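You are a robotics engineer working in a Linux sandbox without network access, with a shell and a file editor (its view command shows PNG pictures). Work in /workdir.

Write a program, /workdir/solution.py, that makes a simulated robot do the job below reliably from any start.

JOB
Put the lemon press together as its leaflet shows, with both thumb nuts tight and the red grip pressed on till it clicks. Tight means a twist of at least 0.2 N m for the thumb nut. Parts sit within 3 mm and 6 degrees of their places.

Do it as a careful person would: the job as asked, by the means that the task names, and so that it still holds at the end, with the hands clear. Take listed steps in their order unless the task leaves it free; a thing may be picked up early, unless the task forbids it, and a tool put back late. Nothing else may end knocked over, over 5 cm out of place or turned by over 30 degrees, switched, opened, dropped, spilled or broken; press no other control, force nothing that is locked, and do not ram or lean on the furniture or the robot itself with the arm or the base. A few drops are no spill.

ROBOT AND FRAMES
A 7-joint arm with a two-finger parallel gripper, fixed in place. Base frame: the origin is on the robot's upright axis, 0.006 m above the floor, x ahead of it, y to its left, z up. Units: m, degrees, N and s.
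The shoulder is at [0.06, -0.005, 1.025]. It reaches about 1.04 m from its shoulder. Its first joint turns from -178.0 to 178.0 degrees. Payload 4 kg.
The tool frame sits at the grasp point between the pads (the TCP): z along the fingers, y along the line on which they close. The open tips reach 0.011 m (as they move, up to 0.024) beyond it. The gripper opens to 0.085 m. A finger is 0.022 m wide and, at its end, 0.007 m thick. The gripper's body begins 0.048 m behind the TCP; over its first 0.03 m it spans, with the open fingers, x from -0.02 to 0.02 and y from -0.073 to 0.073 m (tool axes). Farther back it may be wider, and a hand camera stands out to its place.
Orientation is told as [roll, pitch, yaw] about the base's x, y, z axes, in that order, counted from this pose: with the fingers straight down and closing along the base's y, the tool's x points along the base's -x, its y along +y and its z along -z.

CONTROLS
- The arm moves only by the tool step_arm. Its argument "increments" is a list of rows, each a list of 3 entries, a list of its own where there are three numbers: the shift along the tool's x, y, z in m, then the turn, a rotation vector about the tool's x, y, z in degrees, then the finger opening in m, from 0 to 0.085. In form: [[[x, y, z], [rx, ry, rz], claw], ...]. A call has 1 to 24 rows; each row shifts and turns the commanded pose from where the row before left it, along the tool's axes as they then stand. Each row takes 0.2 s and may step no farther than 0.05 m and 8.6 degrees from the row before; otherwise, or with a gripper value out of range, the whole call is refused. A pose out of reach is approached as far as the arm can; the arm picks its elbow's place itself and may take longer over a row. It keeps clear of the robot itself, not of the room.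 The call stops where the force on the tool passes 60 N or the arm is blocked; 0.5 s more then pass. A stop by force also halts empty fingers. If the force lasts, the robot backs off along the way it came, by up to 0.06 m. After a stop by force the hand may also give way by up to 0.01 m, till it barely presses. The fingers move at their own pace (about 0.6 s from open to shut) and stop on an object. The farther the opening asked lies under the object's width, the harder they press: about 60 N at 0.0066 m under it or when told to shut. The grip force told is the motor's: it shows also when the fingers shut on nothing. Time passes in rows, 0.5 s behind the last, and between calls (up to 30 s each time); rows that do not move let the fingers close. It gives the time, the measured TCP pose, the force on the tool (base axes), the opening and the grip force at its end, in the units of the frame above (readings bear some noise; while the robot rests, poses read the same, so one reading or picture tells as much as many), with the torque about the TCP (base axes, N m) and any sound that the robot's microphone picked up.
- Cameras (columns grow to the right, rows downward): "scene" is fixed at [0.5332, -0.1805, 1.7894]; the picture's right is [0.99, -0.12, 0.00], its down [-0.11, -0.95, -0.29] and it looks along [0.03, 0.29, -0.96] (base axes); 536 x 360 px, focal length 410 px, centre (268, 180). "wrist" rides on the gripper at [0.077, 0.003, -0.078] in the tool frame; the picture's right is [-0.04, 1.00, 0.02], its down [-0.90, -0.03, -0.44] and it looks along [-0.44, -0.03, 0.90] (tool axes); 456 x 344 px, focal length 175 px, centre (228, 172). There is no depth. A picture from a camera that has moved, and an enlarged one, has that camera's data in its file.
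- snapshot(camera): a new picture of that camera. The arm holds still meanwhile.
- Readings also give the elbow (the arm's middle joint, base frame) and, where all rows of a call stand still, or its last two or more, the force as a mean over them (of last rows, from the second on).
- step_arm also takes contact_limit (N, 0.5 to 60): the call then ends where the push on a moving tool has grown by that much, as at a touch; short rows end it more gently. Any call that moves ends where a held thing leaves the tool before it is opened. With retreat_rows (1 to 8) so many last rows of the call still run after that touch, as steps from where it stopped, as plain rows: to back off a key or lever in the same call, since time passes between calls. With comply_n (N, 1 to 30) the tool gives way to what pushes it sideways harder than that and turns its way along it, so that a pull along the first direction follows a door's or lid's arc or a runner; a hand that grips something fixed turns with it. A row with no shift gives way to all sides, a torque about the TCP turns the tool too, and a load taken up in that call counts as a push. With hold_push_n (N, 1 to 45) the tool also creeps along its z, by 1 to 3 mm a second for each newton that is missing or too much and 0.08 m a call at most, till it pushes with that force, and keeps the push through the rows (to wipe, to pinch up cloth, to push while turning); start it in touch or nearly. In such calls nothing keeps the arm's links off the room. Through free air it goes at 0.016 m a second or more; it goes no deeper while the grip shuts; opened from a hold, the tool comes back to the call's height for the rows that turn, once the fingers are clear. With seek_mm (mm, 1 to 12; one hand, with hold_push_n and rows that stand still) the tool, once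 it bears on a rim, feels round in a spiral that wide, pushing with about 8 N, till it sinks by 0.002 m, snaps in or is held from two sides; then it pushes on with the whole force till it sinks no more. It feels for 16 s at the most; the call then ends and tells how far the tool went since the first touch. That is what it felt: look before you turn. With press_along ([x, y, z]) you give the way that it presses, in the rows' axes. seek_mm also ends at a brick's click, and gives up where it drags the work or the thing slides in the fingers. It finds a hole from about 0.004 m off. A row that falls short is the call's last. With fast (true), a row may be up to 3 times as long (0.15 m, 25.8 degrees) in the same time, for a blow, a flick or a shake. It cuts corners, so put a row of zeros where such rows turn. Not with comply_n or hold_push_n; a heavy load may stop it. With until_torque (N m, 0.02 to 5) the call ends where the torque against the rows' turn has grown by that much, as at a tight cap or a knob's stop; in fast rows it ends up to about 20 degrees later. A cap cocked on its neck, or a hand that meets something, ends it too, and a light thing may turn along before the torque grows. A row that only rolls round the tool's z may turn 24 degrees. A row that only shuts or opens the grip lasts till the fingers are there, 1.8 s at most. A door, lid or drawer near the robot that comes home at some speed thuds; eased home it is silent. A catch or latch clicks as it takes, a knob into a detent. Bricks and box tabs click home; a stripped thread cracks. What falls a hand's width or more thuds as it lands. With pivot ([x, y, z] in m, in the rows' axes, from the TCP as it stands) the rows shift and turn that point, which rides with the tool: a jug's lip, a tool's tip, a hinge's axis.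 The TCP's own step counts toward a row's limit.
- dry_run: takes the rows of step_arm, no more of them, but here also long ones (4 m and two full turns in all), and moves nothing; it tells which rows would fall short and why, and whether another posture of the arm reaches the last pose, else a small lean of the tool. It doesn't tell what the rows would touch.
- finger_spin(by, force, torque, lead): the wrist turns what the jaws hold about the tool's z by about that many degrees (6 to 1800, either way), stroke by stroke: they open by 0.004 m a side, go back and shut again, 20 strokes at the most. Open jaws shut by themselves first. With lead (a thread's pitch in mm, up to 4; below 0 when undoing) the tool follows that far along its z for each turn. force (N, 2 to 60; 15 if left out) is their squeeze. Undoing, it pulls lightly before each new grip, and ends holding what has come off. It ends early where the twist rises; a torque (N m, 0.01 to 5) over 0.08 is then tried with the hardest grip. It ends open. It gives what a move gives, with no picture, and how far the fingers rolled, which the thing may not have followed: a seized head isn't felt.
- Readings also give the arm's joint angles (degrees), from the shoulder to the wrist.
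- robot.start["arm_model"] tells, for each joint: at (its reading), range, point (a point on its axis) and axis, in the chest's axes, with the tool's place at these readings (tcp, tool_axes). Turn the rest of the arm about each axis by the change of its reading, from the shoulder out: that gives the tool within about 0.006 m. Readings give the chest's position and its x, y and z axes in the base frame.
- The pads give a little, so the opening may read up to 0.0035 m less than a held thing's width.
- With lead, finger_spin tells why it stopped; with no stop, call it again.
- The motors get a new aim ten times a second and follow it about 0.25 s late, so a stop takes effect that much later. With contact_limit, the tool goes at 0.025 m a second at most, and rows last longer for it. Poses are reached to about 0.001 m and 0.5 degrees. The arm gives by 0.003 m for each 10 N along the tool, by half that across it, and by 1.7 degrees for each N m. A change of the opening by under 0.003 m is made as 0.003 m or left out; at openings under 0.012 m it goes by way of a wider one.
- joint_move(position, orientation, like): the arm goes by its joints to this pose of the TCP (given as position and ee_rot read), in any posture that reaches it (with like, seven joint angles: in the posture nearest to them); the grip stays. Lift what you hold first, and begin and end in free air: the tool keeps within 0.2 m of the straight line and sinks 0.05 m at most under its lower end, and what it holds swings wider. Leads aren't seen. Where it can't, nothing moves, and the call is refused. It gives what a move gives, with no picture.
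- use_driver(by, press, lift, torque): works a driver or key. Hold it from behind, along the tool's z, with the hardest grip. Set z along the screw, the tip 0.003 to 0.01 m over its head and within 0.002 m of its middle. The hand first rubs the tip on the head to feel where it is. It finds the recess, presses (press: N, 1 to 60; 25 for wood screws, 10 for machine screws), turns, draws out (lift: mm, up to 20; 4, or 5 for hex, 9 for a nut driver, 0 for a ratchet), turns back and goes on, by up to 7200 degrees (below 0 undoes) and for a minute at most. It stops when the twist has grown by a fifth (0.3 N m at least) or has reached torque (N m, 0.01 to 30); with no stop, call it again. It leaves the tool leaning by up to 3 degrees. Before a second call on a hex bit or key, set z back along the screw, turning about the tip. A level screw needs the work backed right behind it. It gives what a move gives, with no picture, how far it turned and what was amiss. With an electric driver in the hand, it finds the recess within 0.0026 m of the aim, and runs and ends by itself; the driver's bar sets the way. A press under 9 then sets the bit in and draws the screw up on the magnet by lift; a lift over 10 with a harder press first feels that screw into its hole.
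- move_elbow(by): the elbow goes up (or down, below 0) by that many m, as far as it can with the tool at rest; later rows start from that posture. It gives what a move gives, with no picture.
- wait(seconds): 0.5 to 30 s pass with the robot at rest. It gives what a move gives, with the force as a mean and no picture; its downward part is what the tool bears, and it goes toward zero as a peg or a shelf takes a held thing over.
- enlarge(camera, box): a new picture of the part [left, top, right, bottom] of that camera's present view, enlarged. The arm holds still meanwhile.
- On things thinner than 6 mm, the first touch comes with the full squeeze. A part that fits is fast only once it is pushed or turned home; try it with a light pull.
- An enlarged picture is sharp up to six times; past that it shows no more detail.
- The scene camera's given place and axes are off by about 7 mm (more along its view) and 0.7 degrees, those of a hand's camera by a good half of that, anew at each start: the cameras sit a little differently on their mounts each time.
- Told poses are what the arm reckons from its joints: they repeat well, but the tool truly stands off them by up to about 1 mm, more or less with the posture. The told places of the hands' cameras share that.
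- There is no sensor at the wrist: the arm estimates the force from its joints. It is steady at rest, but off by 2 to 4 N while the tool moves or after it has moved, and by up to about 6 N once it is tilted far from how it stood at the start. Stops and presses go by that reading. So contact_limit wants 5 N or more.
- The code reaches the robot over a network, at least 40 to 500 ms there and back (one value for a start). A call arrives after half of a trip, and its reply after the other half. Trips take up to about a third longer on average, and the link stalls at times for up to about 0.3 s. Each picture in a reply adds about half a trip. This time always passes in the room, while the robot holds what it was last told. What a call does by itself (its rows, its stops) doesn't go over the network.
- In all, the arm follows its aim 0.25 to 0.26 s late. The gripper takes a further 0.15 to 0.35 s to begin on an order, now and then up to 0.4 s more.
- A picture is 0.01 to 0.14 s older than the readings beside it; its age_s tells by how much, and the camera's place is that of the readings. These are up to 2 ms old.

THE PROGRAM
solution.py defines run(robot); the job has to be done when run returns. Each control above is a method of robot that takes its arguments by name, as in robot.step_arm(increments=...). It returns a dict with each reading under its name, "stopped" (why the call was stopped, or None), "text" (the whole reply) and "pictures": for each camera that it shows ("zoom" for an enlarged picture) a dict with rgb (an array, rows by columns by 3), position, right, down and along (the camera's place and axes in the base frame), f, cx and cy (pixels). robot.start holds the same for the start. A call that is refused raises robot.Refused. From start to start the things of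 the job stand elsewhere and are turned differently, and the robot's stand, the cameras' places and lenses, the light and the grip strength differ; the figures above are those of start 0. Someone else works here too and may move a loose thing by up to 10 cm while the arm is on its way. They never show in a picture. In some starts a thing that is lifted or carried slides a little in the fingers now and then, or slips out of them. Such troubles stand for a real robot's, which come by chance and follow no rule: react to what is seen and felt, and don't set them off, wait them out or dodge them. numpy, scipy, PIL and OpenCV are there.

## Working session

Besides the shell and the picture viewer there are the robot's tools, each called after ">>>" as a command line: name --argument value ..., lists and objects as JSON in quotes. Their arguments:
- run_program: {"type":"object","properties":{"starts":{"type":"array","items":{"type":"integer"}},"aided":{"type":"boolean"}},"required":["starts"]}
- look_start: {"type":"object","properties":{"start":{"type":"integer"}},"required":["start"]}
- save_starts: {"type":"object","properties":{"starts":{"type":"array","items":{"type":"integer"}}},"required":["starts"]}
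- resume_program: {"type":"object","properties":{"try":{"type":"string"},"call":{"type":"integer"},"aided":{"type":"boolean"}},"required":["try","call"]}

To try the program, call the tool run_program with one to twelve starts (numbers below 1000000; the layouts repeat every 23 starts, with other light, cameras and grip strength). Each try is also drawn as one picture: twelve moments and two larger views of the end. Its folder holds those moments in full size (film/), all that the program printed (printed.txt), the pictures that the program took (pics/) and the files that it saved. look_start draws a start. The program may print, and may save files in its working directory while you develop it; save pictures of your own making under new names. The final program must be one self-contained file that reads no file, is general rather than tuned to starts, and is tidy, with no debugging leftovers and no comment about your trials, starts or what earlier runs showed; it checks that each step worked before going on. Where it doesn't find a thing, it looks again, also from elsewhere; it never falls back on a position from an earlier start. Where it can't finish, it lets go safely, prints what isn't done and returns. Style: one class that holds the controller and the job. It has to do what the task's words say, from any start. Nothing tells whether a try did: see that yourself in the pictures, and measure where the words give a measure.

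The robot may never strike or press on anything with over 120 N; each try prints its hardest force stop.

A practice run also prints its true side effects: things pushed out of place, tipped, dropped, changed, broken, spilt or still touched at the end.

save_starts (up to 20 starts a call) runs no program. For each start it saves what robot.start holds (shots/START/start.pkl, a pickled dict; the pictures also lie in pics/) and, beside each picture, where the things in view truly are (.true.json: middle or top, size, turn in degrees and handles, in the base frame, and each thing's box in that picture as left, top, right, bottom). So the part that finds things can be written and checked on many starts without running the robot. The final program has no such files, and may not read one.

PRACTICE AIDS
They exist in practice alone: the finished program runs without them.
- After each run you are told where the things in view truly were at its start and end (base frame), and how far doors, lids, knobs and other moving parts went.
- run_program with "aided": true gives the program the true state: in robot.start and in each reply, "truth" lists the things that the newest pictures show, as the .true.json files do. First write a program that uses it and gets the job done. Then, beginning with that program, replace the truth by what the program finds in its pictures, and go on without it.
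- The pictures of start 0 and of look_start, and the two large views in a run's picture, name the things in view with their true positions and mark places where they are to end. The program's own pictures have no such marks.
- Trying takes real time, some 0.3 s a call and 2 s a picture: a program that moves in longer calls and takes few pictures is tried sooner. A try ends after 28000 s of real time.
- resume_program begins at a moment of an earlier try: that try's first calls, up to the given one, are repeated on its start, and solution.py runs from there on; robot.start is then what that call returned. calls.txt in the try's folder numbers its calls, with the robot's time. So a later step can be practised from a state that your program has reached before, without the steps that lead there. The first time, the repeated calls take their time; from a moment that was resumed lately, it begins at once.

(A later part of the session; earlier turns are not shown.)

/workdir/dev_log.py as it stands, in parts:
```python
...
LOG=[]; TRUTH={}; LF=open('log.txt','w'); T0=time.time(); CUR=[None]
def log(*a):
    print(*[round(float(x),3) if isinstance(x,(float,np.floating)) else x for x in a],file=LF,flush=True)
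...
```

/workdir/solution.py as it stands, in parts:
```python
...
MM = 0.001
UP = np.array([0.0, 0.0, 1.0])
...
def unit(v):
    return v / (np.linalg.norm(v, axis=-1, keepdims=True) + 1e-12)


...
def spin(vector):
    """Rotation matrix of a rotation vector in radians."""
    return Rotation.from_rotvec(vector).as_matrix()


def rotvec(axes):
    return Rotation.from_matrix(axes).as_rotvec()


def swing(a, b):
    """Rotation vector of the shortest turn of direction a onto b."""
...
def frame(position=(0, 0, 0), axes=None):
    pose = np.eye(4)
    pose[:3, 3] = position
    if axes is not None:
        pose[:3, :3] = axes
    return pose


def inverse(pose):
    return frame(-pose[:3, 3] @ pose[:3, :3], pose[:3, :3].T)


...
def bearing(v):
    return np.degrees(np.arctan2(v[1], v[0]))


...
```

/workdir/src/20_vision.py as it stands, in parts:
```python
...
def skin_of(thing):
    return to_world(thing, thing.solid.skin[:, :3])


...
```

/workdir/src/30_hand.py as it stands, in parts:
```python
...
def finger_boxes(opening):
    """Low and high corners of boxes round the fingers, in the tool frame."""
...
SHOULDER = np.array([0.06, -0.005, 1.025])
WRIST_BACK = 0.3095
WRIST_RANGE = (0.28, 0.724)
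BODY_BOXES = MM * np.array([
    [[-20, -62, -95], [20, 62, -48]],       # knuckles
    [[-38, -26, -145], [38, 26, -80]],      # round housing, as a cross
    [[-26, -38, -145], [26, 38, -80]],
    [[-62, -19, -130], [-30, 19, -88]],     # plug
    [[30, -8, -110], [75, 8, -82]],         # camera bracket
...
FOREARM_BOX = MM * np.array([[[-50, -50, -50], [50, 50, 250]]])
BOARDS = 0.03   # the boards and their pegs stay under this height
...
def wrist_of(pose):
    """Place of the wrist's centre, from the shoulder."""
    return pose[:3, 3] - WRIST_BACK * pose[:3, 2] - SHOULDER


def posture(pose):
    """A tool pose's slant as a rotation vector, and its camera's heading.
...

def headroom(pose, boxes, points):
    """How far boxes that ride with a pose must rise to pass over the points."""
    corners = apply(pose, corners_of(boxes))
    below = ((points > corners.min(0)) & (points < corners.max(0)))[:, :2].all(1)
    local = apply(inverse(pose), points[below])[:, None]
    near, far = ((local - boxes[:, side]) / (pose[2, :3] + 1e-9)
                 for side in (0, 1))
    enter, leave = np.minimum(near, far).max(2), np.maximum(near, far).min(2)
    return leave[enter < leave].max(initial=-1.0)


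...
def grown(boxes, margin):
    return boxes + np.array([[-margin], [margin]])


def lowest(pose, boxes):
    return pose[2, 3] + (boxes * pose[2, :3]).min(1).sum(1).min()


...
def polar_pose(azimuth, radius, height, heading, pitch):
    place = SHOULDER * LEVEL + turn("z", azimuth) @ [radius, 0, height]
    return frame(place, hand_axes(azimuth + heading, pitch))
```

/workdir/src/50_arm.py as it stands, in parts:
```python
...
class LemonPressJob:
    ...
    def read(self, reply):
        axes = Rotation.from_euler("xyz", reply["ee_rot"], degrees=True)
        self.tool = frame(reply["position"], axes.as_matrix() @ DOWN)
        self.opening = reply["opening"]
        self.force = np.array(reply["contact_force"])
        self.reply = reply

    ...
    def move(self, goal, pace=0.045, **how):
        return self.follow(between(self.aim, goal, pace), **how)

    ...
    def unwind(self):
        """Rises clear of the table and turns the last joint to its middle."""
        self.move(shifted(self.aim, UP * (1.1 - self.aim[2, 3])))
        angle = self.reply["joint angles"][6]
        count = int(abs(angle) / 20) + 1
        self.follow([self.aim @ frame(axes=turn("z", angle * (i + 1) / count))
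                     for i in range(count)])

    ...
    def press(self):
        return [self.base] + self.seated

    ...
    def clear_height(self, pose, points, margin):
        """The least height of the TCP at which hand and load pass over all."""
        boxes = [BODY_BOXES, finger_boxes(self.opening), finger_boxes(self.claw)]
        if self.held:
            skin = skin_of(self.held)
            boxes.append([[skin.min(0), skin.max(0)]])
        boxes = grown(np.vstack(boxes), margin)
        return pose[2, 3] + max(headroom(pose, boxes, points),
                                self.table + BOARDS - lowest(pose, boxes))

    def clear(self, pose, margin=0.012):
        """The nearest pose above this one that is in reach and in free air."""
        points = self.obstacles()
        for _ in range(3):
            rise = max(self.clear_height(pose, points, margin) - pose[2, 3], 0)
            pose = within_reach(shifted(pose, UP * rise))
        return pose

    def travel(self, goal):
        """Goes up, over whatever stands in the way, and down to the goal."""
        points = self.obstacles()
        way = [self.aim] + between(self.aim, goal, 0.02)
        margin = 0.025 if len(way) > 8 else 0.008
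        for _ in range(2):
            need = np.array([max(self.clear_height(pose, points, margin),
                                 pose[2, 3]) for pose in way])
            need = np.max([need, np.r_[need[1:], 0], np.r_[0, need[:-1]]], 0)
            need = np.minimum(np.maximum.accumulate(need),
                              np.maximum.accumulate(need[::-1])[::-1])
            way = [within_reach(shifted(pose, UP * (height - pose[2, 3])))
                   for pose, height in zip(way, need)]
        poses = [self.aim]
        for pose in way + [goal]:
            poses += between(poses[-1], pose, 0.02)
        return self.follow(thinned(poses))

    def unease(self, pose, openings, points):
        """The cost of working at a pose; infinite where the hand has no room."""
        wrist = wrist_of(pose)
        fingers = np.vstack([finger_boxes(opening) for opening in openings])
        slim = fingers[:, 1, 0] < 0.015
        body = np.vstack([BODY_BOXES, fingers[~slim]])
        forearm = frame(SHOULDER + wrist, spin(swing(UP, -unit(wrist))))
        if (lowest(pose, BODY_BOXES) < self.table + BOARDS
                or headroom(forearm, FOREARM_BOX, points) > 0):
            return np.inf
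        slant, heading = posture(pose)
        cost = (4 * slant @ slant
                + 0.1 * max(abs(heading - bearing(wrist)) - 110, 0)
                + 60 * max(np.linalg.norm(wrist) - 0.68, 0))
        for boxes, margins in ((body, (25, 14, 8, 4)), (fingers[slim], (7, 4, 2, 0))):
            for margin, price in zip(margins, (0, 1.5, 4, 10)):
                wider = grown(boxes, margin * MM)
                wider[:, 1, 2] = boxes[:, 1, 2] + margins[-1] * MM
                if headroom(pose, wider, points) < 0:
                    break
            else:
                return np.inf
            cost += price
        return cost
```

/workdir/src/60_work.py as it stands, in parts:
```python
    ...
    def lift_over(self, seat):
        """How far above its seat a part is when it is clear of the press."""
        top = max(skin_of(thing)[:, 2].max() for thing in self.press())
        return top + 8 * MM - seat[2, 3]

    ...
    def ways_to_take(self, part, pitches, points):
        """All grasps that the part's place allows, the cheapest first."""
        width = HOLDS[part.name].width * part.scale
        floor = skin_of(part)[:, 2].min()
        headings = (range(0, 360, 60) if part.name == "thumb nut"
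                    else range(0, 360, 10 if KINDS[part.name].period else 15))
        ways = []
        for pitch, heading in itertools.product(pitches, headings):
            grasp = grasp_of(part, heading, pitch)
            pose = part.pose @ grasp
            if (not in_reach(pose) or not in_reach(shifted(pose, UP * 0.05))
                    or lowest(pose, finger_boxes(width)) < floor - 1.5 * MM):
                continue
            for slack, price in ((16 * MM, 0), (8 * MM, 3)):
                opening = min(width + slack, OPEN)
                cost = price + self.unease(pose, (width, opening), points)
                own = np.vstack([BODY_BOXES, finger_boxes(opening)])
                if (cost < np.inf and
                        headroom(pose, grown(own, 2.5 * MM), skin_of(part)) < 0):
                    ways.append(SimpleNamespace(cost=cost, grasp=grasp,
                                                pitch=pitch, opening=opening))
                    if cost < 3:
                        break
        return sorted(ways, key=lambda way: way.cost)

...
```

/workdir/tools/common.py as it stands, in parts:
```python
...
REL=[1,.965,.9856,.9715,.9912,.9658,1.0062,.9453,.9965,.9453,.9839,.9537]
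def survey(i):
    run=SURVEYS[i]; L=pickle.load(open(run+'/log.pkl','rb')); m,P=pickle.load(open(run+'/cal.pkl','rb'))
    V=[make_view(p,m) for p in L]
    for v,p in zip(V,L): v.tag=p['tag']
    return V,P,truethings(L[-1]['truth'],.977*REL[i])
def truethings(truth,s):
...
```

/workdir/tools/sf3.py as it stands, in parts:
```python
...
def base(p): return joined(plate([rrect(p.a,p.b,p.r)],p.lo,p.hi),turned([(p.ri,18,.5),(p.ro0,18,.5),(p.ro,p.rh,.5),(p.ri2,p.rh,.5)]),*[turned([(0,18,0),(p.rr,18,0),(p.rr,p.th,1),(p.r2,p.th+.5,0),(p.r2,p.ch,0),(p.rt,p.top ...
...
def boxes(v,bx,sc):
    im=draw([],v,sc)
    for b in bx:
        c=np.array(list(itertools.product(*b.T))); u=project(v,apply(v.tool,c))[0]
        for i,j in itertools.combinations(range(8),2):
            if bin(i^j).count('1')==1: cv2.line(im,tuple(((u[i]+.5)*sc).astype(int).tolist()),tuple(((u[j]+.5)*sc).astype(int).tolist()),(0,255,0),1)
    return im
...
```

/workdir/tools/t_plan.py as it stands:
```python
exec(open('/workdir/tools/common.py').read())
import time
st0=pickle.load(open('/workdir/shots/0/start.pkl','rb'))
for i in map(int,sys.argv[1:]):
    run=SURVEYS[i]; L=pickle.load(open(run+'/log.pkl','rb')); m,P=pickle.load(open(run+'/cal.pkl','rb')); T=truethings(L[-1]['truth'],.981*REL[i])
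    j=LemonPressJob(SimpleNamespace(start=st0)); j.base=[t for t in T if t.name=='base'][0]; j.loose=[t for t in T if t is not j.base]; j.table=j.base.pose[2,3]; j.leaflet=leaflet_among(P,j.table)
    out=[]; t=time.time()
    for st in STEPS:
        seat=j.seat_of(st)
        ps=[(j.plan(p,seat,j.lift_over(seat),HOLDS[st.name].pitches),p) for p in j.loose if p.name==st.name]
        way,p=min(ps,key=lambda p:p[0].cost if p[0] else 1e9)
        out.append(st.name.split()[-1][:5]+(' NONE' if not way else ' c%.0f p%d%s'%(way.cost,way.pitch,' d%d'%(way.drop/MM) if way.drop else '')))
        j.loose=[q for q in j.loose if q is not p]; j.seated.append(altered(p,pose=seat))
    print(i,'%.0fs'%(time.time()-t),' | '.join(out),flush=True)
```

```bash
cd /workdir && python3 - <<'EOF'
s=open('/workdir/src/30_hand.py').read()
a=s.index('def headroom('); b=s.index('def lowest(')
s=s[:a]+'''def shadow(pose, boxes, points, margin):
    """How far near points lie outside each face of the space above each box.

    Gives that for the upright faces and the lower ones, and the latter's slopes.
    """
    sides = np.cross(pose[:3, :3].T, UP)
    sides = unit(sides[np.linalg.norm(sides, axis=1) > 0.01])
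    under = -pose[:3, :3].T * np.copysign(1, pose[2, :3, None])
    normals = np.vstack([sides, -sides, under])
    faces = (boxes[..., None] * (normals @ pose[:3, :3]).T).max(1).sum(1)
    depth = normals @ points.T - normals @ pose[:3, 3:]
    depth = depth[:, (depth[:-3] < faces.max(0)[:-3, None] + margin).all(0)]
    outside = depth[:, None] - faces.T[..., None]
    return outside[:-3].max(0), outside[-3:], abs(under[:, 2, None, None]) + 1e-9


def clearances(pose, boxes, points, most=0.03):
    """The room that each box has from the points on its way down to a pose."""
    points = points[points[:, 2] > lowest(pose, boxes) - most]
    aside, below, _ = shadow(pose, boxes, points, most)
    return np.maximum(aside, below.max(0)).min(1, initial=most)


def headroom(pose, boxes, points, margin):
    """How far the boxes must rise to pass over the points by the margin."""
    points = points[points[:, 2] > lowest(pose, boxes) - margin]
    aside, below, slope = shadow(pose, boxes, points, margin)
    return ((margin - below) / slope).min(0)[aside < margin].max(initial=0)


'''+s[b:]
open('/workdir/src/30_hand.py','w').write(s)
s=open('/workdir/src/50_arm.py').read()
s=s.replace('''        boxes = grown(np.vstack(boxes), margin)
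        return pose[2, 3] + max(headroom(pose, boxes, points),
                                self.table + BOARDS - lowest(pose, boxes))''','''        boxes = np.vstack(boxes)
        return pose[2, 3] + max(headroom(pose, boxes, points, margin),
                                self.table + BOARDS + margin - lowest(pose, boxes))''')
s=s.replace("rise = max(self.clear_height(pose, points, margin) - pose[2, 3], 0)","rise = self.clear_height(pose, points, margin) - pose[2, 3]")
s=s.replace('''            need = np.array([max(self.clear_height(pose, points, margin),
                                 pose[2, 3]) for pose in way])''','''            need = [self.clear_height(pose, points, margin) for pose in way]''')
a=s.index('    def unease(')
s=s[:a]+'''    def unease(self, pose, openings, points):
        """The cost of working at a pose; infinite where the hand has no room."""
        if lowest(pose, BODY_BOXES) < self.table + BOARDS:
            return np.inf
        fingers = np.vstack([finger_boxes(opening) for opening in openings])
        slim = fingers[:, 1, 0] < 0.015
        shafts = fingers[slim] - [[0, 0, 0], [0, 0, 7 * MM]]
        room = clearances(pose, np.vstack(
            [fingers[slim], shafts, fingers[~slim], BODY_BOXES]), points) / MM
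        tips, shaft, body = map(min, np.split(room, [slim.sum(), 2 * slim.sum()]))
        wrist = wrist_of(pose)
        forearm = frame(SHOULDER + wrist, spin(swing(UP, -unit(wrist))))
        if tips < 0.3 or body < 4 or clearances(forearm, FOREARM_BOX, points) < 0:
            return np.inf
        slant, heading = posture(pose)
        return (12 * np.exp(-shaft / 2.5) + 20 * np.exp(-body / 6)
                + 3 * np.exp(-tips) + 4 * slant @ slant
                + 0.1 * max(abs(heading - bearing(wrist)) - 110, 0)
                + 60 * max(np.linalg.norm(wrist) - 0.68, 0))

'''
open('/workdir/src/50_arm.py','w').write(s)
s=open('/workdir/src/60_work.py').read()
s=s.replace('''                if (cost < np.inf and
                        headroom(pose, grown(own, 2.5 * MM), skin_of(part)) < 0):''','''                if (cost < np.inf and
                        clearances(pose, own, skin_of(part)).min() > 2.5 * MM):''')
s=s.replace('''        top = max(skin_of(thing)[:, 2].max() for thing in self.press())
        return top + 8 * MM - seat[2, 3]''','''        skin = np.vstack([skin_of(thing) for thing in self.press()]) - seat[:3, 3]
        central = np.linalg.norm((seat - self.base.pose)[:2, 3]) < 0.03
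        return skin[central | (np.hypot(*skin.T[:2]) < 0.03), 2].max() + 8 * MM''')
open('/workdir/src/60_work.py','w').write(s)
s=open('/workdir/tools/common.py').read()
s=s.replace("truethings(L[-1]['truth'],.977*REL[i])","truethings(alltruth(L),.981*REL[i])")+'''def alltruth(L):
    tr={}
    for p in L:
        for n,ts in p['truth'].items():
            if len(ts)>=len(tr.get(n,[])): tr[n]=ts
    return tr
'''
open('/workdir/tools/common.py','w').write(s)
EOF
sed -i "s/truethings(L\[-1\]\['truth'\]/truethings(alltruth(L)/" tools/t_plan.py
timeout 200 python3 -m cProfile -s tottime tools/t_plan.py 0 | head -16
cat > dev_reach.py <<'EOF'
def main(j):
    j.unwind(); j.move(polar_pose(-50,.55,1.05,0,0))
    def ok(p):
        r=inverse(j.aim)@p; return 'would fall short' not in j.robot.dry_run(increments=[[r[:3,3].tolist(),np.degrees(rotvec(r[:3,:3])).tolist(),.085]])
    for z,h,p in ((.8,0,0),(.97,0,0),(1.05,0,0),(.97,90,0),(.8,0,40)):
        a,b=.55,1.1
        for _ in range(9):
            m=(a+b)/2; a,b=(m,b) if ok(polar_pose(-50,m,z,h,p)) else (a,m)
        print('out',z,h,p,round(a,3),np.linalg.norm(wrist_of(polar_pose(-50,a,z,h,p))).round(4))
    for z,h,p in ((.8,0,0),(.97,0,0),(.8,90,0),(.8,150,0),(.95,0,40)):
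        a,b=.55,.1
        for _ in range(7):
            m=(a+b)/2; a,b=(m,b) if ok(polar_pose(-50,m,z,h,p)) else (a,m)
        print('in',z,h,p,round(a,3),np.linalg.norm(wrist_of(polar_pose(-50,a,z,h,p))).round(4))
    for r in (.66,.67,.675,.68,.685,.69,.695):
        p=polar_pose(-50,r,.97,0,0); j.move(p); e=inverse(p)@j.tool
        print(r,np.linalg.norm(wrist_of(p)).round(4),e[:3,3]/MM,np.degrees(rotvec(e[:3,:3])),j.reply['joint angles'][3],j.force)
EOF
cat src/*.py dev_log.py dev_reach.py > solution.py
```

```text
0 25s sleev c8 p-40 | sleev c8 p-40 | beake c1 p0 | bridg c2 p0 | strai c8 p10 | cone c9 p0 d6 | plung c2 p20 | sleev c6 p0 | sleev c6 p0 | cross c1 p0 | bush c8 p30 d2 | nut c0 p0 | nut c2 p0 | grip c2 p20
         6097538 function calls (6079579 primitive calls) in 25.140 seconds

   Ordered by: internal time

   ncalls  tottime  percall  cumtime  percall filename:lineno(function)
   220891   16.107    0.000   16.107    0.000 {method 'reduce' of 'numpy.ufunc' objects}
    12724    2.709    0.000   12.279    0.001 ALL:767(shadow)
    12724    0.841    0.000   20.568    0.002 ALL:783(clearances)
    34053    0.482    0.000    1.570    0.000 numeric.py:1556(cross)
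     6649    0.397    0.000   21.275    0.003 ALL:958(unease)
   206031    0.388    0.000    0.599    0.000 numeric.py:1420(normalize_axis_tuple)
    86027    0.282    0.000    0.482    0.000 _linalg.py:2623(norm)
    19538    0.266    0.000    0.266    0.000 ALL:43(spin)
   102159    0.257    0.000    0.975    0.000 numeric.py:1482(moveaxis)
    18413    0.167    0.000    0.469    0.000 ALL:678(finger_boxes)
```

>>> run_program --starts '[0]' --aided true

```text
start 0: the program ran to its end; ended at 19 s after 90 calls; force stops 0; side effects: none; picture: runs/008_start0/film.png
truly, at the start (base frame, m): lemon press base middle [0.612, 0.175, 0.827], turned 93.0 degrees; steel beaker middle [0.684, -0.071, 0.77], turned -67.0 degrees; short sleeve middle [0.206, 0.314, 0.763], turned 92.0 degrees; short sleeve middle [0.499, 0.335, 0.763], turned 41.0 degrees; ring bridge middle [0.277, 0.37, 0.757], turned 26.0 degrees; pip strainer middle [0.764, -0.189, 0.757], turned 22.0 degrees; reamer cone middle [0.764, -0.03, 0.763], turned 10.0 degrees; domed plunger middle [0.857, 0.009, 0.803], turned -60.0 degrees; long sleeve middle [0.397, 0.311, 0.785], turned 164.0 degrees; long sleeve middle [0.466, 0.361, 0.785], turned -30.0 degrees; crossbar middle [0.253, 0.448, 0.758], turned -145.0 degrees; guide bush middle [0.909, 0.091, 0.743], turned 138.0 degrees; thumb nut middle [0.486, 0.555, 0.742], turned -22.0 degrees; thumb nut middle [0.489, 0.426, 0.753], turned 97.0 degrees; palm grip middle [0.842, -0.163, 0.759], turned -77.0 degrees
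truly, at the end (base frame, m): lemon press base middle [0.612, 0.175, 0.827], turned 93.0 degrees; steel beaker middle [0.684, -0.071, 0.77], turned -67.0 degrees; short sleeve middle [0.206, 0.314, 0.763], turned 92.0 degrees; short sleeve middle [0.499, 0.335, 0.763], turned 41.0 degrees; ring bridge middle [0.277, 0.37, 0.757], turned 26.0 degrees; pip strainer middle [0.764, -0.189, 0.757], turned 22.0 degrees; reamer cone middle [0.764, -0.03, 0.763], turned 10.0 degrees; domed plunger middle [0.857, 0.009, 0.803], turned -60.0 degrees; long sleeve middle [0.397, 0.311, 0.785], turned 164.0 degrees; long sleeve middle [0.466, 0.361, 0.785], turned -30.0 degrees; crossbar middle [0.253, 0.448, 0.758], turned -145.0 degrees; guide bush middle [0.909, 0.091, 0.743], turned 138.0 degrees; thumb nut middle [0.486, 0.555, 0.742], turned -22.0 degrees; thumb nut middle [0.489, 0.426, 0.753], turned 97.0 degrees; palm grip middle [0.842, -0.163, 0.759], turned -77.0 degrees
out 0.8 0 0 0.732 0.7364
out 0.97 0 0 0.691 0.7361
out 1.05 0 0 0.656 0.7367
out 0.97 90 0 0.691 0.7361
out 0.8 0 40 0.935 0.7357
in 0.8 0 0 0.213 0.2287
in 0.97 0 0 0.107 0.2761
in 0.8 90 0 0.213 0.2287
in 0.8 150 0 0.213 0.2287
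in 0.95 0 40 0.36 0.2286
0.66 0.7074 [ 0.1  -0.26 -0.9 ] [-0.2  0.1  0. ] 28.6 [-0.7 -0.7  1.1]
0.67 0.7167 [-0.23 -0.89 -0.7 ] [-0.2 -0.   0. ] 22.0 [ 0.6 -1.4  0.7]
0.675 0.7214 [-0.19 -0.05 -0.1 ] [-0.2 -0.   0.1] 18.4 [-0.6 -1.1 -1. ]
0.68 0.7261 [-0.12  0.28  0.  ] [-0.1 -0.   0.1] 13.0 [ 0.4 -0.9 -0.3]
0.685 0.7307 [ 0.1  -0.03 -0.1 ] [-0.2 -0.   0.1] 4.4 [-0.7 -0.8  0.8]
0.69 0.7354 [-2.05  0.    1.1 ] [0.2 0.4 0.1] 2.2 [ 0.3 -0.8  0.6]
0.695 0.7401 [-6.99 -0.07  0.8 ] [0.2 0.4 0.1] 2.3 [ 0.3 -0.8  0.6]
```

```bash
cd /workdir && python3 - <<'EOF'
s=open('/workdir/src/30_hand.py').read()
s=s.replace('''    depth = depth[:, (depth[:-3] < faces.max(0)[:-3, None] + margin).all(0)]
    outside = depth[:, None] - faces.T[..., None]
''','''    near = (depth[:-3] < faces.max(0)[:-3, None] + margin).all(0)
    outside = np.subtract(depth.compress(near, 1)[:, None], faces.T[..., None],
                          order="C", dtype=np.float32)
''').replace("WRIST_RANGE = (0.28, 0.724)","WRIST_RANGE = (0.245, 0.729)")
open('/workdir/src/30_hand.py','w').write(s)
EOF
timeout 200 python3 tools/t_plan.py 4 5 6 9 10 11; cat src/*.py dev_log.py dev_aided.py > solution.py
```

```text
4 6s sleev c8 p-40 | sleev c8 p-40 | beake c1 p0 | bridg c3 p0 | strai c1 p0 | cone c10 p0 d6 | plung c1 p20 | sleev c6 p10 | sleev c6 p0 | cross c1 p0 | bush c2 p0 | nut c1 p0 | nut NONE | grip c0 p0
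5 6s sleev c8 p-40 | sleev c11 p50 | beake c2 p0 | bridg c3 p0 | strai c2 p0 | cone c8 p0 d6 | plung c0 p0 | sleev c6 p0 | sleev c6 p0 | cross c1 p0 | bush c4 p10 | nut c1 p0 | nut c1 p0 | grip c0 p0
6 4s sleev c8 p-40 | sleev c13 p-40 | beake c1 p0 | bridg c2 p0 | strai c9 p10 | cone c9 p0 d6 | plung c5 p40 | sleev c6 p10 | sleev c6 p0 | cross c1 p0 | bush c7 p30 d2 | nut c3 p0 | nut c2 p0 | grip c1 p20
9 5s sleev c8 p-40 | sleev c8 p-40 | beake c2 p0 | bridg c5 p0 | strai c20 p50 | cone c11 p10 d6 | plung c2 p20 | sleev c6 p0 | sleev c6 p0 | cross c1 p0 | bush c2 p0 | nut c1 p0 | nut c1 p0 | grip c0 p0
10 5s sleev c8 p-40 | sleev c16 p-40 | beake c1 p0 | bridg c3 p0 | strai c2 p0 | cone c8 p0 d6 | plung c1 p10 | sleev c6 p0 | sleev c6 p0 | cross c1 p0 | bush c2 p0 | nut c0 p0 | nut c1 p0 | grip c0 p0
11 5s sleev c8 p-40 | sleev c12 p-40 | beake c2 p0 | bridg c3 p0 | strai c2 p0 | cone c13 p10 d6 | plung c1 p-10 | sleev c6 p0 | sleev c6 p0 | cross c1 p0 | bush c7 p30 d4 | nut c1 p0 | nut c1 p0 | grip c0 p0
```

>>> run_program --starts '[0,3,7]' --aided true

```text
start 0: the program ran to its end; ended at 696 s after 498 calls; force stops 3, the hardest at 75 N; side effects: none; picture: runs/009_start0/film.png
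truly, at the start (base frame, m): lemon press base middle [0.612, 0.175, 0.827], turned 93.0 degrees; steel beaker middle [0.684, -0.071, 0.77], turned -67.0 degrees; short sleeve middle [0.206, 0.314, 0.763], turned 92.0 degrees; short sleeve middle [0.499, 0.335, 0.763], turned 41.0 degrees; ring bridge middle [0.277, 0.37, 0.757], turned 26.0 degrees; pip strainer middle [0.764, -0.189, 0.757], turned 22.0 degrees; reamer cone middle [0.764, -0.03, 0.763], turned 10.0 degrees; domed plunger middle [0.857, 0.009, 0.803], turned -60.0 degrees; long sleeve middle [0.397, 0.311, 0.785], turned 164.0 degrees; long sleeve middle [0.466, 0.361, 0.785], turned -30.0 degrees; crossbar middle [0.253, 0.448, 0.758], turned -145.0 degrees; guide bush middle [0.909, 0.091, 0.743], turned 138.0 degrees; thumb nut middle [0.486, 0.555, 0.742], turned -22.0 degrees; thumb nut middle [0.489, 0.426, 0.753], turned 97.0 degrees; palm grip middle [0.842, -0.163, 0.759], turned -77.0 degrees
truly, at the end (base frame, m): lemon press base middle [0.613, 0.175, 0.827], turned 89.0 degrees; short sleeve middle [0.613, 0.108, 0.78], turned 156.0 degrees; ring bridge middle [0.673, 0.135, 0.755], turned -95.0 degrees; pip strainer middle [0.741, 0.154, 0.745], turned 55.0 degrees; domed plunger middle [0.625, 0.189, 0.832], turned 24.0 degrees; long sleeve middle [0.612, 0.108, 0.85], turned -174.0 degrees; long sleeve middle [0.752, 0.282, 0.741], turned 138.0 degrees; crossbar middle [0.613, 0.175, 0.888], turned -91.0 degrees; guide bush middle [0.622, 0.185, 0.902], turned -180.0 degrees; thumb nut middle [0.532, 0.583, 0.742], turned -17.0 degrees; thumb nut middle [0.613, 0.109, 0.915], turned -18.0 degrees; palm grip middle [0.842, -0.163, 0.759], turned -77.0 degrees; teal t-shirt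 middle [0.484, 0.757, 0.766], its own corners (two of the hem, then the upper outer ends) [[0.427, 0.811, 0.735], [0.482, 0.764, 0.735], [0.446, 0.653, 0.735], [0.503, 0.849, 0.735]], the middle of its top edge [0.525, 0.68, 0.739], 21% lying open; peg board middle [0.355, 0.407, 0.747], turned -55.0 degrees; lemon press leaflet middle [0.82, 0.409, 0.866], turned -38.0 degrees
take failed thumb nut

start 3: the program ran to its end; ended at 1019 s after 563 calls; force stops 0; side effects: none; picture: runs/009_start3/film.png
truly, at the start (base frame, m): lemon press base middle [0.484, 0.202, 0.824], turned -112.0 degrees; steel beaker middle [0.637, -0.098, 0.769], turned -170.0 degrees; short sleeve middle [0.526, 0.398, 0.762], turned 60.0 degrees; short sleeve middle [0.432, 0.314, 0.762], turned -139.0 degrees; ring bridge middle [0.251, 0.362, 0.756], turned -151.0 degrees; pip strainer middle [0.699, -0.155, 0.756], turned 67.0 degrees; reamer cone middle [0.752, -0.022, 0.762], turned -49.0 degrees; domed plunger middle [0.829, 0.022, 0.801], turned 159.0 degrees; long sleeve middle [0.338, 0.287, 0.783], turned -68.0 degrees; long sleeve middle [0.36, 0.332, 0.783], turned -66.0 degrees; crossbar middle [0.192, 0.435, 0.757], turned -176.0 degrees; guide bush middle [0.816, 0.082, 0.754], turned 154.0 degrees; thumb nut middle [0.393, 0.399, 0.752], turned -168.0 degrees; thumb nut middle [0.36, 0.46, 0.752], turned 127.0 degrees; palm grip middle [0.654, 0.005, 0.758], turned -44.0 degrees; peg board middle [0.287, 0.387, 0.746], turned -59.0 degrees
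truly, at the end (base frame, m): lemon press base middle [0.483, 0.202, 0.824], turned -112.0 degrees; ring bridge middle [0.484, 0.203, 0.811], turned -112.0 degrees; pip strainer middle [0.484, 0.203, 0.82], turned -67.0 degrees; domed plunger middle [0.485, 0.204, 0.875], turned -142.0 degrees; long sleeve middle [0.508, 0.262, 0.853], turned -67.0 degrees; long sleeve middle [0.459, 0.142, 0.853], turned -58.0 degrees; crossbar middle [0.484, 0.203, 0.897], turned -112.0 degrees; guide bush middle [0.484, 0.203, 0.902], turned 129.0 degrees; thumb nut middle [0.508, 0.262, 0.909], turned 56.0 degrees; thumb nut middle [0.459, 0.142, 0.909], turned 174.0 degrees; palm grip middle [0.485, 0.204, 0.937], turned 38.0 degrees; peg board middle [0.287, 0.387, 0.746], turned -59.0 degrees; lemon press leaflet middle [0.731, 0.398, 0.866], turned -53.0 degrees; draining board middle [0.72, -0.031, 0.739], turned -37.0 degrees

start 7: the program ran to its end; ended at 1059 s after 567 calls; force stops 0; side effects: the hand isn't clear of press nut; picture: runs/009_start7/film.png
truly, at the start (base frame, m): lemon press base middle [0.487, -0.158, 0.833], turned -48.0 degrees; steel beaker middle [0.419, -0.466, 0.781], turned -26.0 degrees; short sleeve middle [0.469, 0.018, 0.784], turned 90.0 degrees; short sleeve middle [0.294, 0.027, 0.773], turned -32.0 degrees; ring bridge middle [0.406, 0.087, 0.767], turned -162.0 degrees; pip strainer middle [0.379, -0.568, 0.768], turned 12.0 degrees; reamer cone middle [0.558, -0.498, 0.775], turned 159.0 degrees; domed plunger middle [0.646, -0.557, 0.813], turned 16.0 degrees; long sleeve middle [0.387, 0.001, 0.794], turned 145.0 degrees; long sleeve middle [0.532, -0.006, 0.794], turned -52.0 degrees; crossbar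 middle [0.403, 0.164, 0.768], turned -178.0 degrees; guide bush middle [0.649, -0.456, 0.767], turned 146.0 degrees; thumb nut middle [0.598, 0.064, 0.763], turned 131.0 degrees; thumb nut middle [0.595, 0.127, 0.763], turned -177.0 degrees; palm grip middle [0.452, -0.565, 0.771], turned -10.0 degrees; peg board middle [0.462, 0.079, 0.758], turned -88.0 degrees
truly, at the end (base frame, m): lemon press base middle [0.488, -0.156, 0.833], turned -48.0 degrees; short sleeve middle [0.53, -0.203, 0.789], turned 54.0 degrees; ring bridge middle [0.489, -0.156, 0.821], turned 132.0 degrees; pip strainer middle [0.489, -0.157, 0.83], turned 88.0 degrees; domed plunger middle [0.491, -0.157, 0.883], turned -18.0 degrees; long sleeve middle [0.447, -0.11, 0.862], turned -41.0 degrees; long sleeve middle [0.53, -0.204, 0.862], turned -49.0 degrees; crossbar middle [0.489, -0.157, 0.905], turned 132.0 degrees; thumb nut middle [0.446, -0.109, 0.917], turned -27.0 degrees; thumb nut middle [0.53, -0.203, 0.917], turned 143.0 degrees; palm grip middle [0.491, -0.157, 0.943], turned -49.0 degrees; peg board middle [0.462, 0.079, 0.758], turned -88.0 degrees; lemon press leaflet middle [0.794, -0.135, 0.878], turned -83.0 degrees
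```

View /workdir/runs/009_start3/film.png

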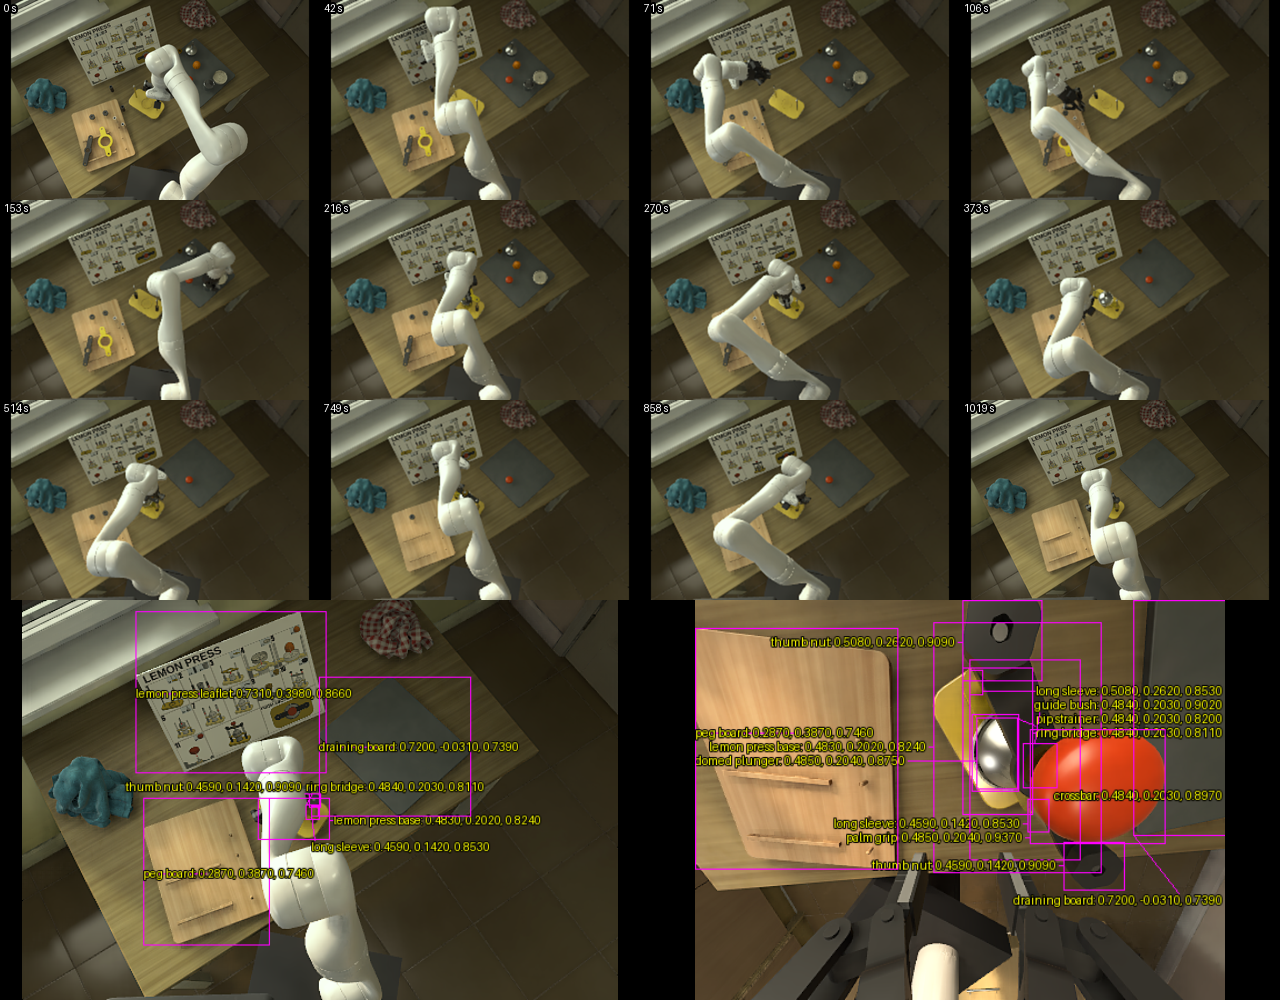

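```bash
cd /workdir && grep -v "travel<\|^#.*main\|unwind" runs/009_start3/log.txt | awk '/===== short/{c++} c==1' | cut -c1-210; grep "=====\|^foot\|seated\|real" runs/009_start3/log.txt | grep -v ===== | cut -c1-170
```

```text
===== short sleeve
plan 8.065 -40 165 0.0 0.034 cpu 1.269
  refit short sleeve p34 d=[ 0.76 -1.6   0.22] r=[0. 0. 0.] sup 0.72 ev 125 sd [0.19 0.19 0.22] vs truth [-0.9  0.1 -2.1] tilt 0
  refit short sleeve p35 d=[ 0.07 -0.06 -0.06] r=[0. 0. 0.] sup 0.70 ev 182 sd [0.17 0.17 0.17] vs truth [-0.8  0.  -2.1] tilt 0
  refit short sleeve p36 d=[ 0.13 -0.08 -0.12] r=[0. 0. 0.] sup 0.68 ev 225 sd [0.15 0.15 0.13] vs truth [-0.7 -0.  -2.2] tilt 0
#57 t67 set_claw<take n1 [517.2 405.  792.7] e[-0.4 -0.6  0. ] 0.1 F[ 1.3 -0.7  3.5] T[0.09 0.5  0.06] o17.8 g32 {'mean force': [1.15, -0.73, 3.53], "joints allow a turn about the tool's z of": [290.0, -120.0]}
  held short sleeve p37 d=[-0.22 -0.11  0.36] r=[-0.1 -0.1  0.1] sup 0.68 ev 38 sd [0.45 0.23 0.47] vs truth [-0.5 -0.4 -2.4] tilt 1
  held free short sleeve p37 d=[-0.45  0.08  0.69] r=[-0.6 -0.1  0.5] sup 0.74 ev 42 sd [0.56 0.31 0.61] vs truth [-0.4 -0.8 -2.5] tilt 1
  held short sleeve p38 d=[-0.34  0.04  0.26] r=[-0.1 -0.1  0.1] sup 0.70 ev 40 sd [0.45 0.23 0.46] vs truth [-0.9 -0.3 -2. ] tilt 1
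  held free short sleeve p38 d=[-0.51  0.15  0.44] r=[-0.4 -0.1  0.3] sup 0.72 ev 41 sd [0.56 0.31 0.6 ] vs truth [-0.8 -0.5 -2. ] tilt 1
  base base p42 d=[ 0.39 -1.53 -0.72] r=[0. 0. 0.] sup 0.48 ev 658 sd [0.08 0.11 0.15] vs truth [-1.2  0.5 -1.3] tilt 0
  guide base p42 d=[ 0.32 -0.43 -0.46] r=[0. 0. 0.] sup 0.47 ev 59 sd [0.22 0.26 0.23] 
  held short sleeve p43 d=[-0.3  -0.19  0.03] r=[-0. -0.  0.] sup 0.71 ev 39 sd [0.45 0.23 0.47] vs truth [-0.3 -0.1 -2. ] tilt 1
  held free short sleeve p43 d=[-0.32 -0.11 -0.07] r=[-0.3 -0.2  0.2] sup 0.71 ev 40 sd [0.57 0.32 0.61] vs truth [-0.4 -0.1 -1.9] tilt 1
#70 t78 settle<put n1 [499.2 271.8 980.2] e[-1.1 -0.  -0.6] 0.2 F[ 0.7 -1.5  0.8] T[0.02 0.16 0.06] o17.0 g31 {"joints allow a turn about the tool's z of": [310.0, -110.0]}
#71 t79 settle<put n1 [500.5 270.7 981.2] e[-0.3 -0.5 -0.4] 0.1 F[ 1.3 -0.7  0.9] T[-0.14  0.23  0.07] o17.0 g32 {"joints allow a turn about the tool's z of": [310.0, -110.0]}
#72 t80 settle<put n1 [499.  271.8 981.2] e[-1.1  0.1 -0.2] 0.2 F[0.9 0.2 1.2] T[-0.01  0.26 -0.1 ] o17.0 g31 {"joints allow a turn about the tool's z of": [310.0, -110.0]}
#74 t83 lower<put n9 [499.7 271.  968.8] e[-0.4 -0.7 -0.4] 0.4 F[ 2.1 -2.5  0.8] T[0.   0.05 0.03] o17.0 g31 {"joints allow a turn about the tool's z of": [310.0, -110.0]}
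#75 t86 lower<put n24 [499.4 271.2 943.1] e[-0.7 -0.5 90.5] 0.4 F[ 2.2 -1.7 -0.4] T[-0.13  0.13 -0.11] o17.0 g32 {'stopped': "stopped in row 7: the force on the tool changed by as much as was asked; the command
foot 157.513 of 18.0 0.0
#77 t88 set_claw<put n1 [498.4 271.9 943.1] e[-1.   0.7 -0. ] 0.5 F[ 1.2 -0.6  0.6] T[-0.08  0.06 -0.11] o23.3 g0 {'mean force': [1.48, -0.76, 0.18], "joints allow a turn about the tool's z of": [310.0, -120.0]
  seated short sleeve p47 d=[-0.51  0.23 -0.64] r=[  0.    0.1 165. ] sup 0.73 ev 111 sd [0.23 0.25 0.71] vs truth [-1.4  0.5 -2.2] tilt 0
foot 157.513 of 18.0 0.0
  seated short sleeve p47 d=[-0.51  0.23 -0.64] r=[  0.    0.1 165. ] sup 0.73 ev 111 sd [0.23 0.25 0.71] vs truth [-1.4  0.5 -2.2] tilt 0
foot 141.609 of 18.0 0.0
  seated short sleeve p62 d=[-0.6   0.9   0.45] r=[  0.1  -0.3 150.2] sup 0.66 ev 99 sd [0.21 0.29 0.71] vs truth [-0.6  1.5 -0.9] tilt 0
foot 16.921 of 18.0 0.0
  seated steel beaker p77 d=[ 0.56  0.35 -0.9 ] r=[-0.3  0.  15.7] sup 0.69 ev 201 sd [0.3  0.27 0.38] vs truth [-1.1  1.6 -1.4] tilt 0
foot 77.936 of 78.0 0.0
  seated ring bridge p94 d=[-0.12  0.92 -0.18] r=[ 0.2 -0.1  0.2] sup 0.61 ev 302 sd [0.1  0.13 0.28] vs truth [-1.2  0.4 -1.8] tilt 0
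foot 79.121 of 79.8 0.0
  seated pip strainer p109 d=[ 0.46  0.72 -0.75] r=[-0.   0.1 45.1] sup 0.71 ev 332 sd [0.13 0.17 0.24] vs truth [-0.8  1.8 -1.5] tilt 0
foot 92.953 of 89.5 0.006
  seated reamer cone p124 d=[-0.24  0.13  0.65] r=[ 0.3  0.4 90. ] sup 0.58 ev 66 sd [0.45 0.37 0.97] vs truth [-1.5  1.2 -0.8] tilt 0
foot 88.461 of 92.0 0.0
  seated domed plunger p139 d=[ 0.32  0.62 -2.36] r=[ -0.    0.1 -29.6] sup 0.50 ev 203 sd [0.12 0.12 0.32] vs truth [-1.4  1.2 -0.5] tilt 0
foot 85.733 of 86.0 0.0
  seated long sleeve p154 d=[-0.1  -0.46 -0.88] r=[ 0.1  0.2 44.8] sup 0.64 ev 63 sd [0.42 0.5  0.56] vs truth [-1.1  1.2 -2.2] tilt 0
foot 85.374 of 86.0 0.0
  seated long sleeve p169 d=[0.26 0.42 0.08] r=[ 0.3  0.2 45.1] sup 0.66 ev 66 sd [0.47 0.5  0.56] vs truth [-0.9  1.7 -1.4] tilt 0
foot 182.48 of 168.0 0.0
  seated crossbar p186 d=[-0.12  0.14 -0.62] r=[-0.4 -1.7 -0.4] sup 0.59 ev 209 sd [0.16 0.18 0.27] vs truth [-1.7  1.1 -0.9] tilt 0
foot 167.83 of 168.2 0.0
  seated guide bush p201 d=[-0.78 -0.79 -0.22] r=[  -0.6    0.5 -120.3] sup 0.66 ev 98 sd [0.37 0.36 0.35] vs truth [-0.8  1.2 -1.3] tilt 0
foot 184.773 of 178.0 0.0
  seated thumb nut p219 d=[-0.03  0.43 -0.15] r=[ 0.4  0.4 19. ] sup 0.75 ev 78 sd [0.33 0.31 0.3 ] vs truth [-1.2  1.  -0.6] tilt 0
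foot 185.147 of 178.0 0.0
  seated thumb nut p237 d=[-0.17  0.1  -0.62] r=[ 0.4 -0.4 15.7] sup 0.67 ev 71 sd [0.31 0.3  0.27] vs truth [-0.6  1.4 -0.8] tilt 0
foot 199.735 of 200.6 0.0
  seated palm grip p252 d=[ 0.45  0.   -1.66] r=[  0.2   0.3 150.1] sup 0.80 ev 88 sd [0.37 0.4  0.26] vs truth [-1.6  0.4 -1.4] tilt 0
real 1647.014 cpu 23.744
```

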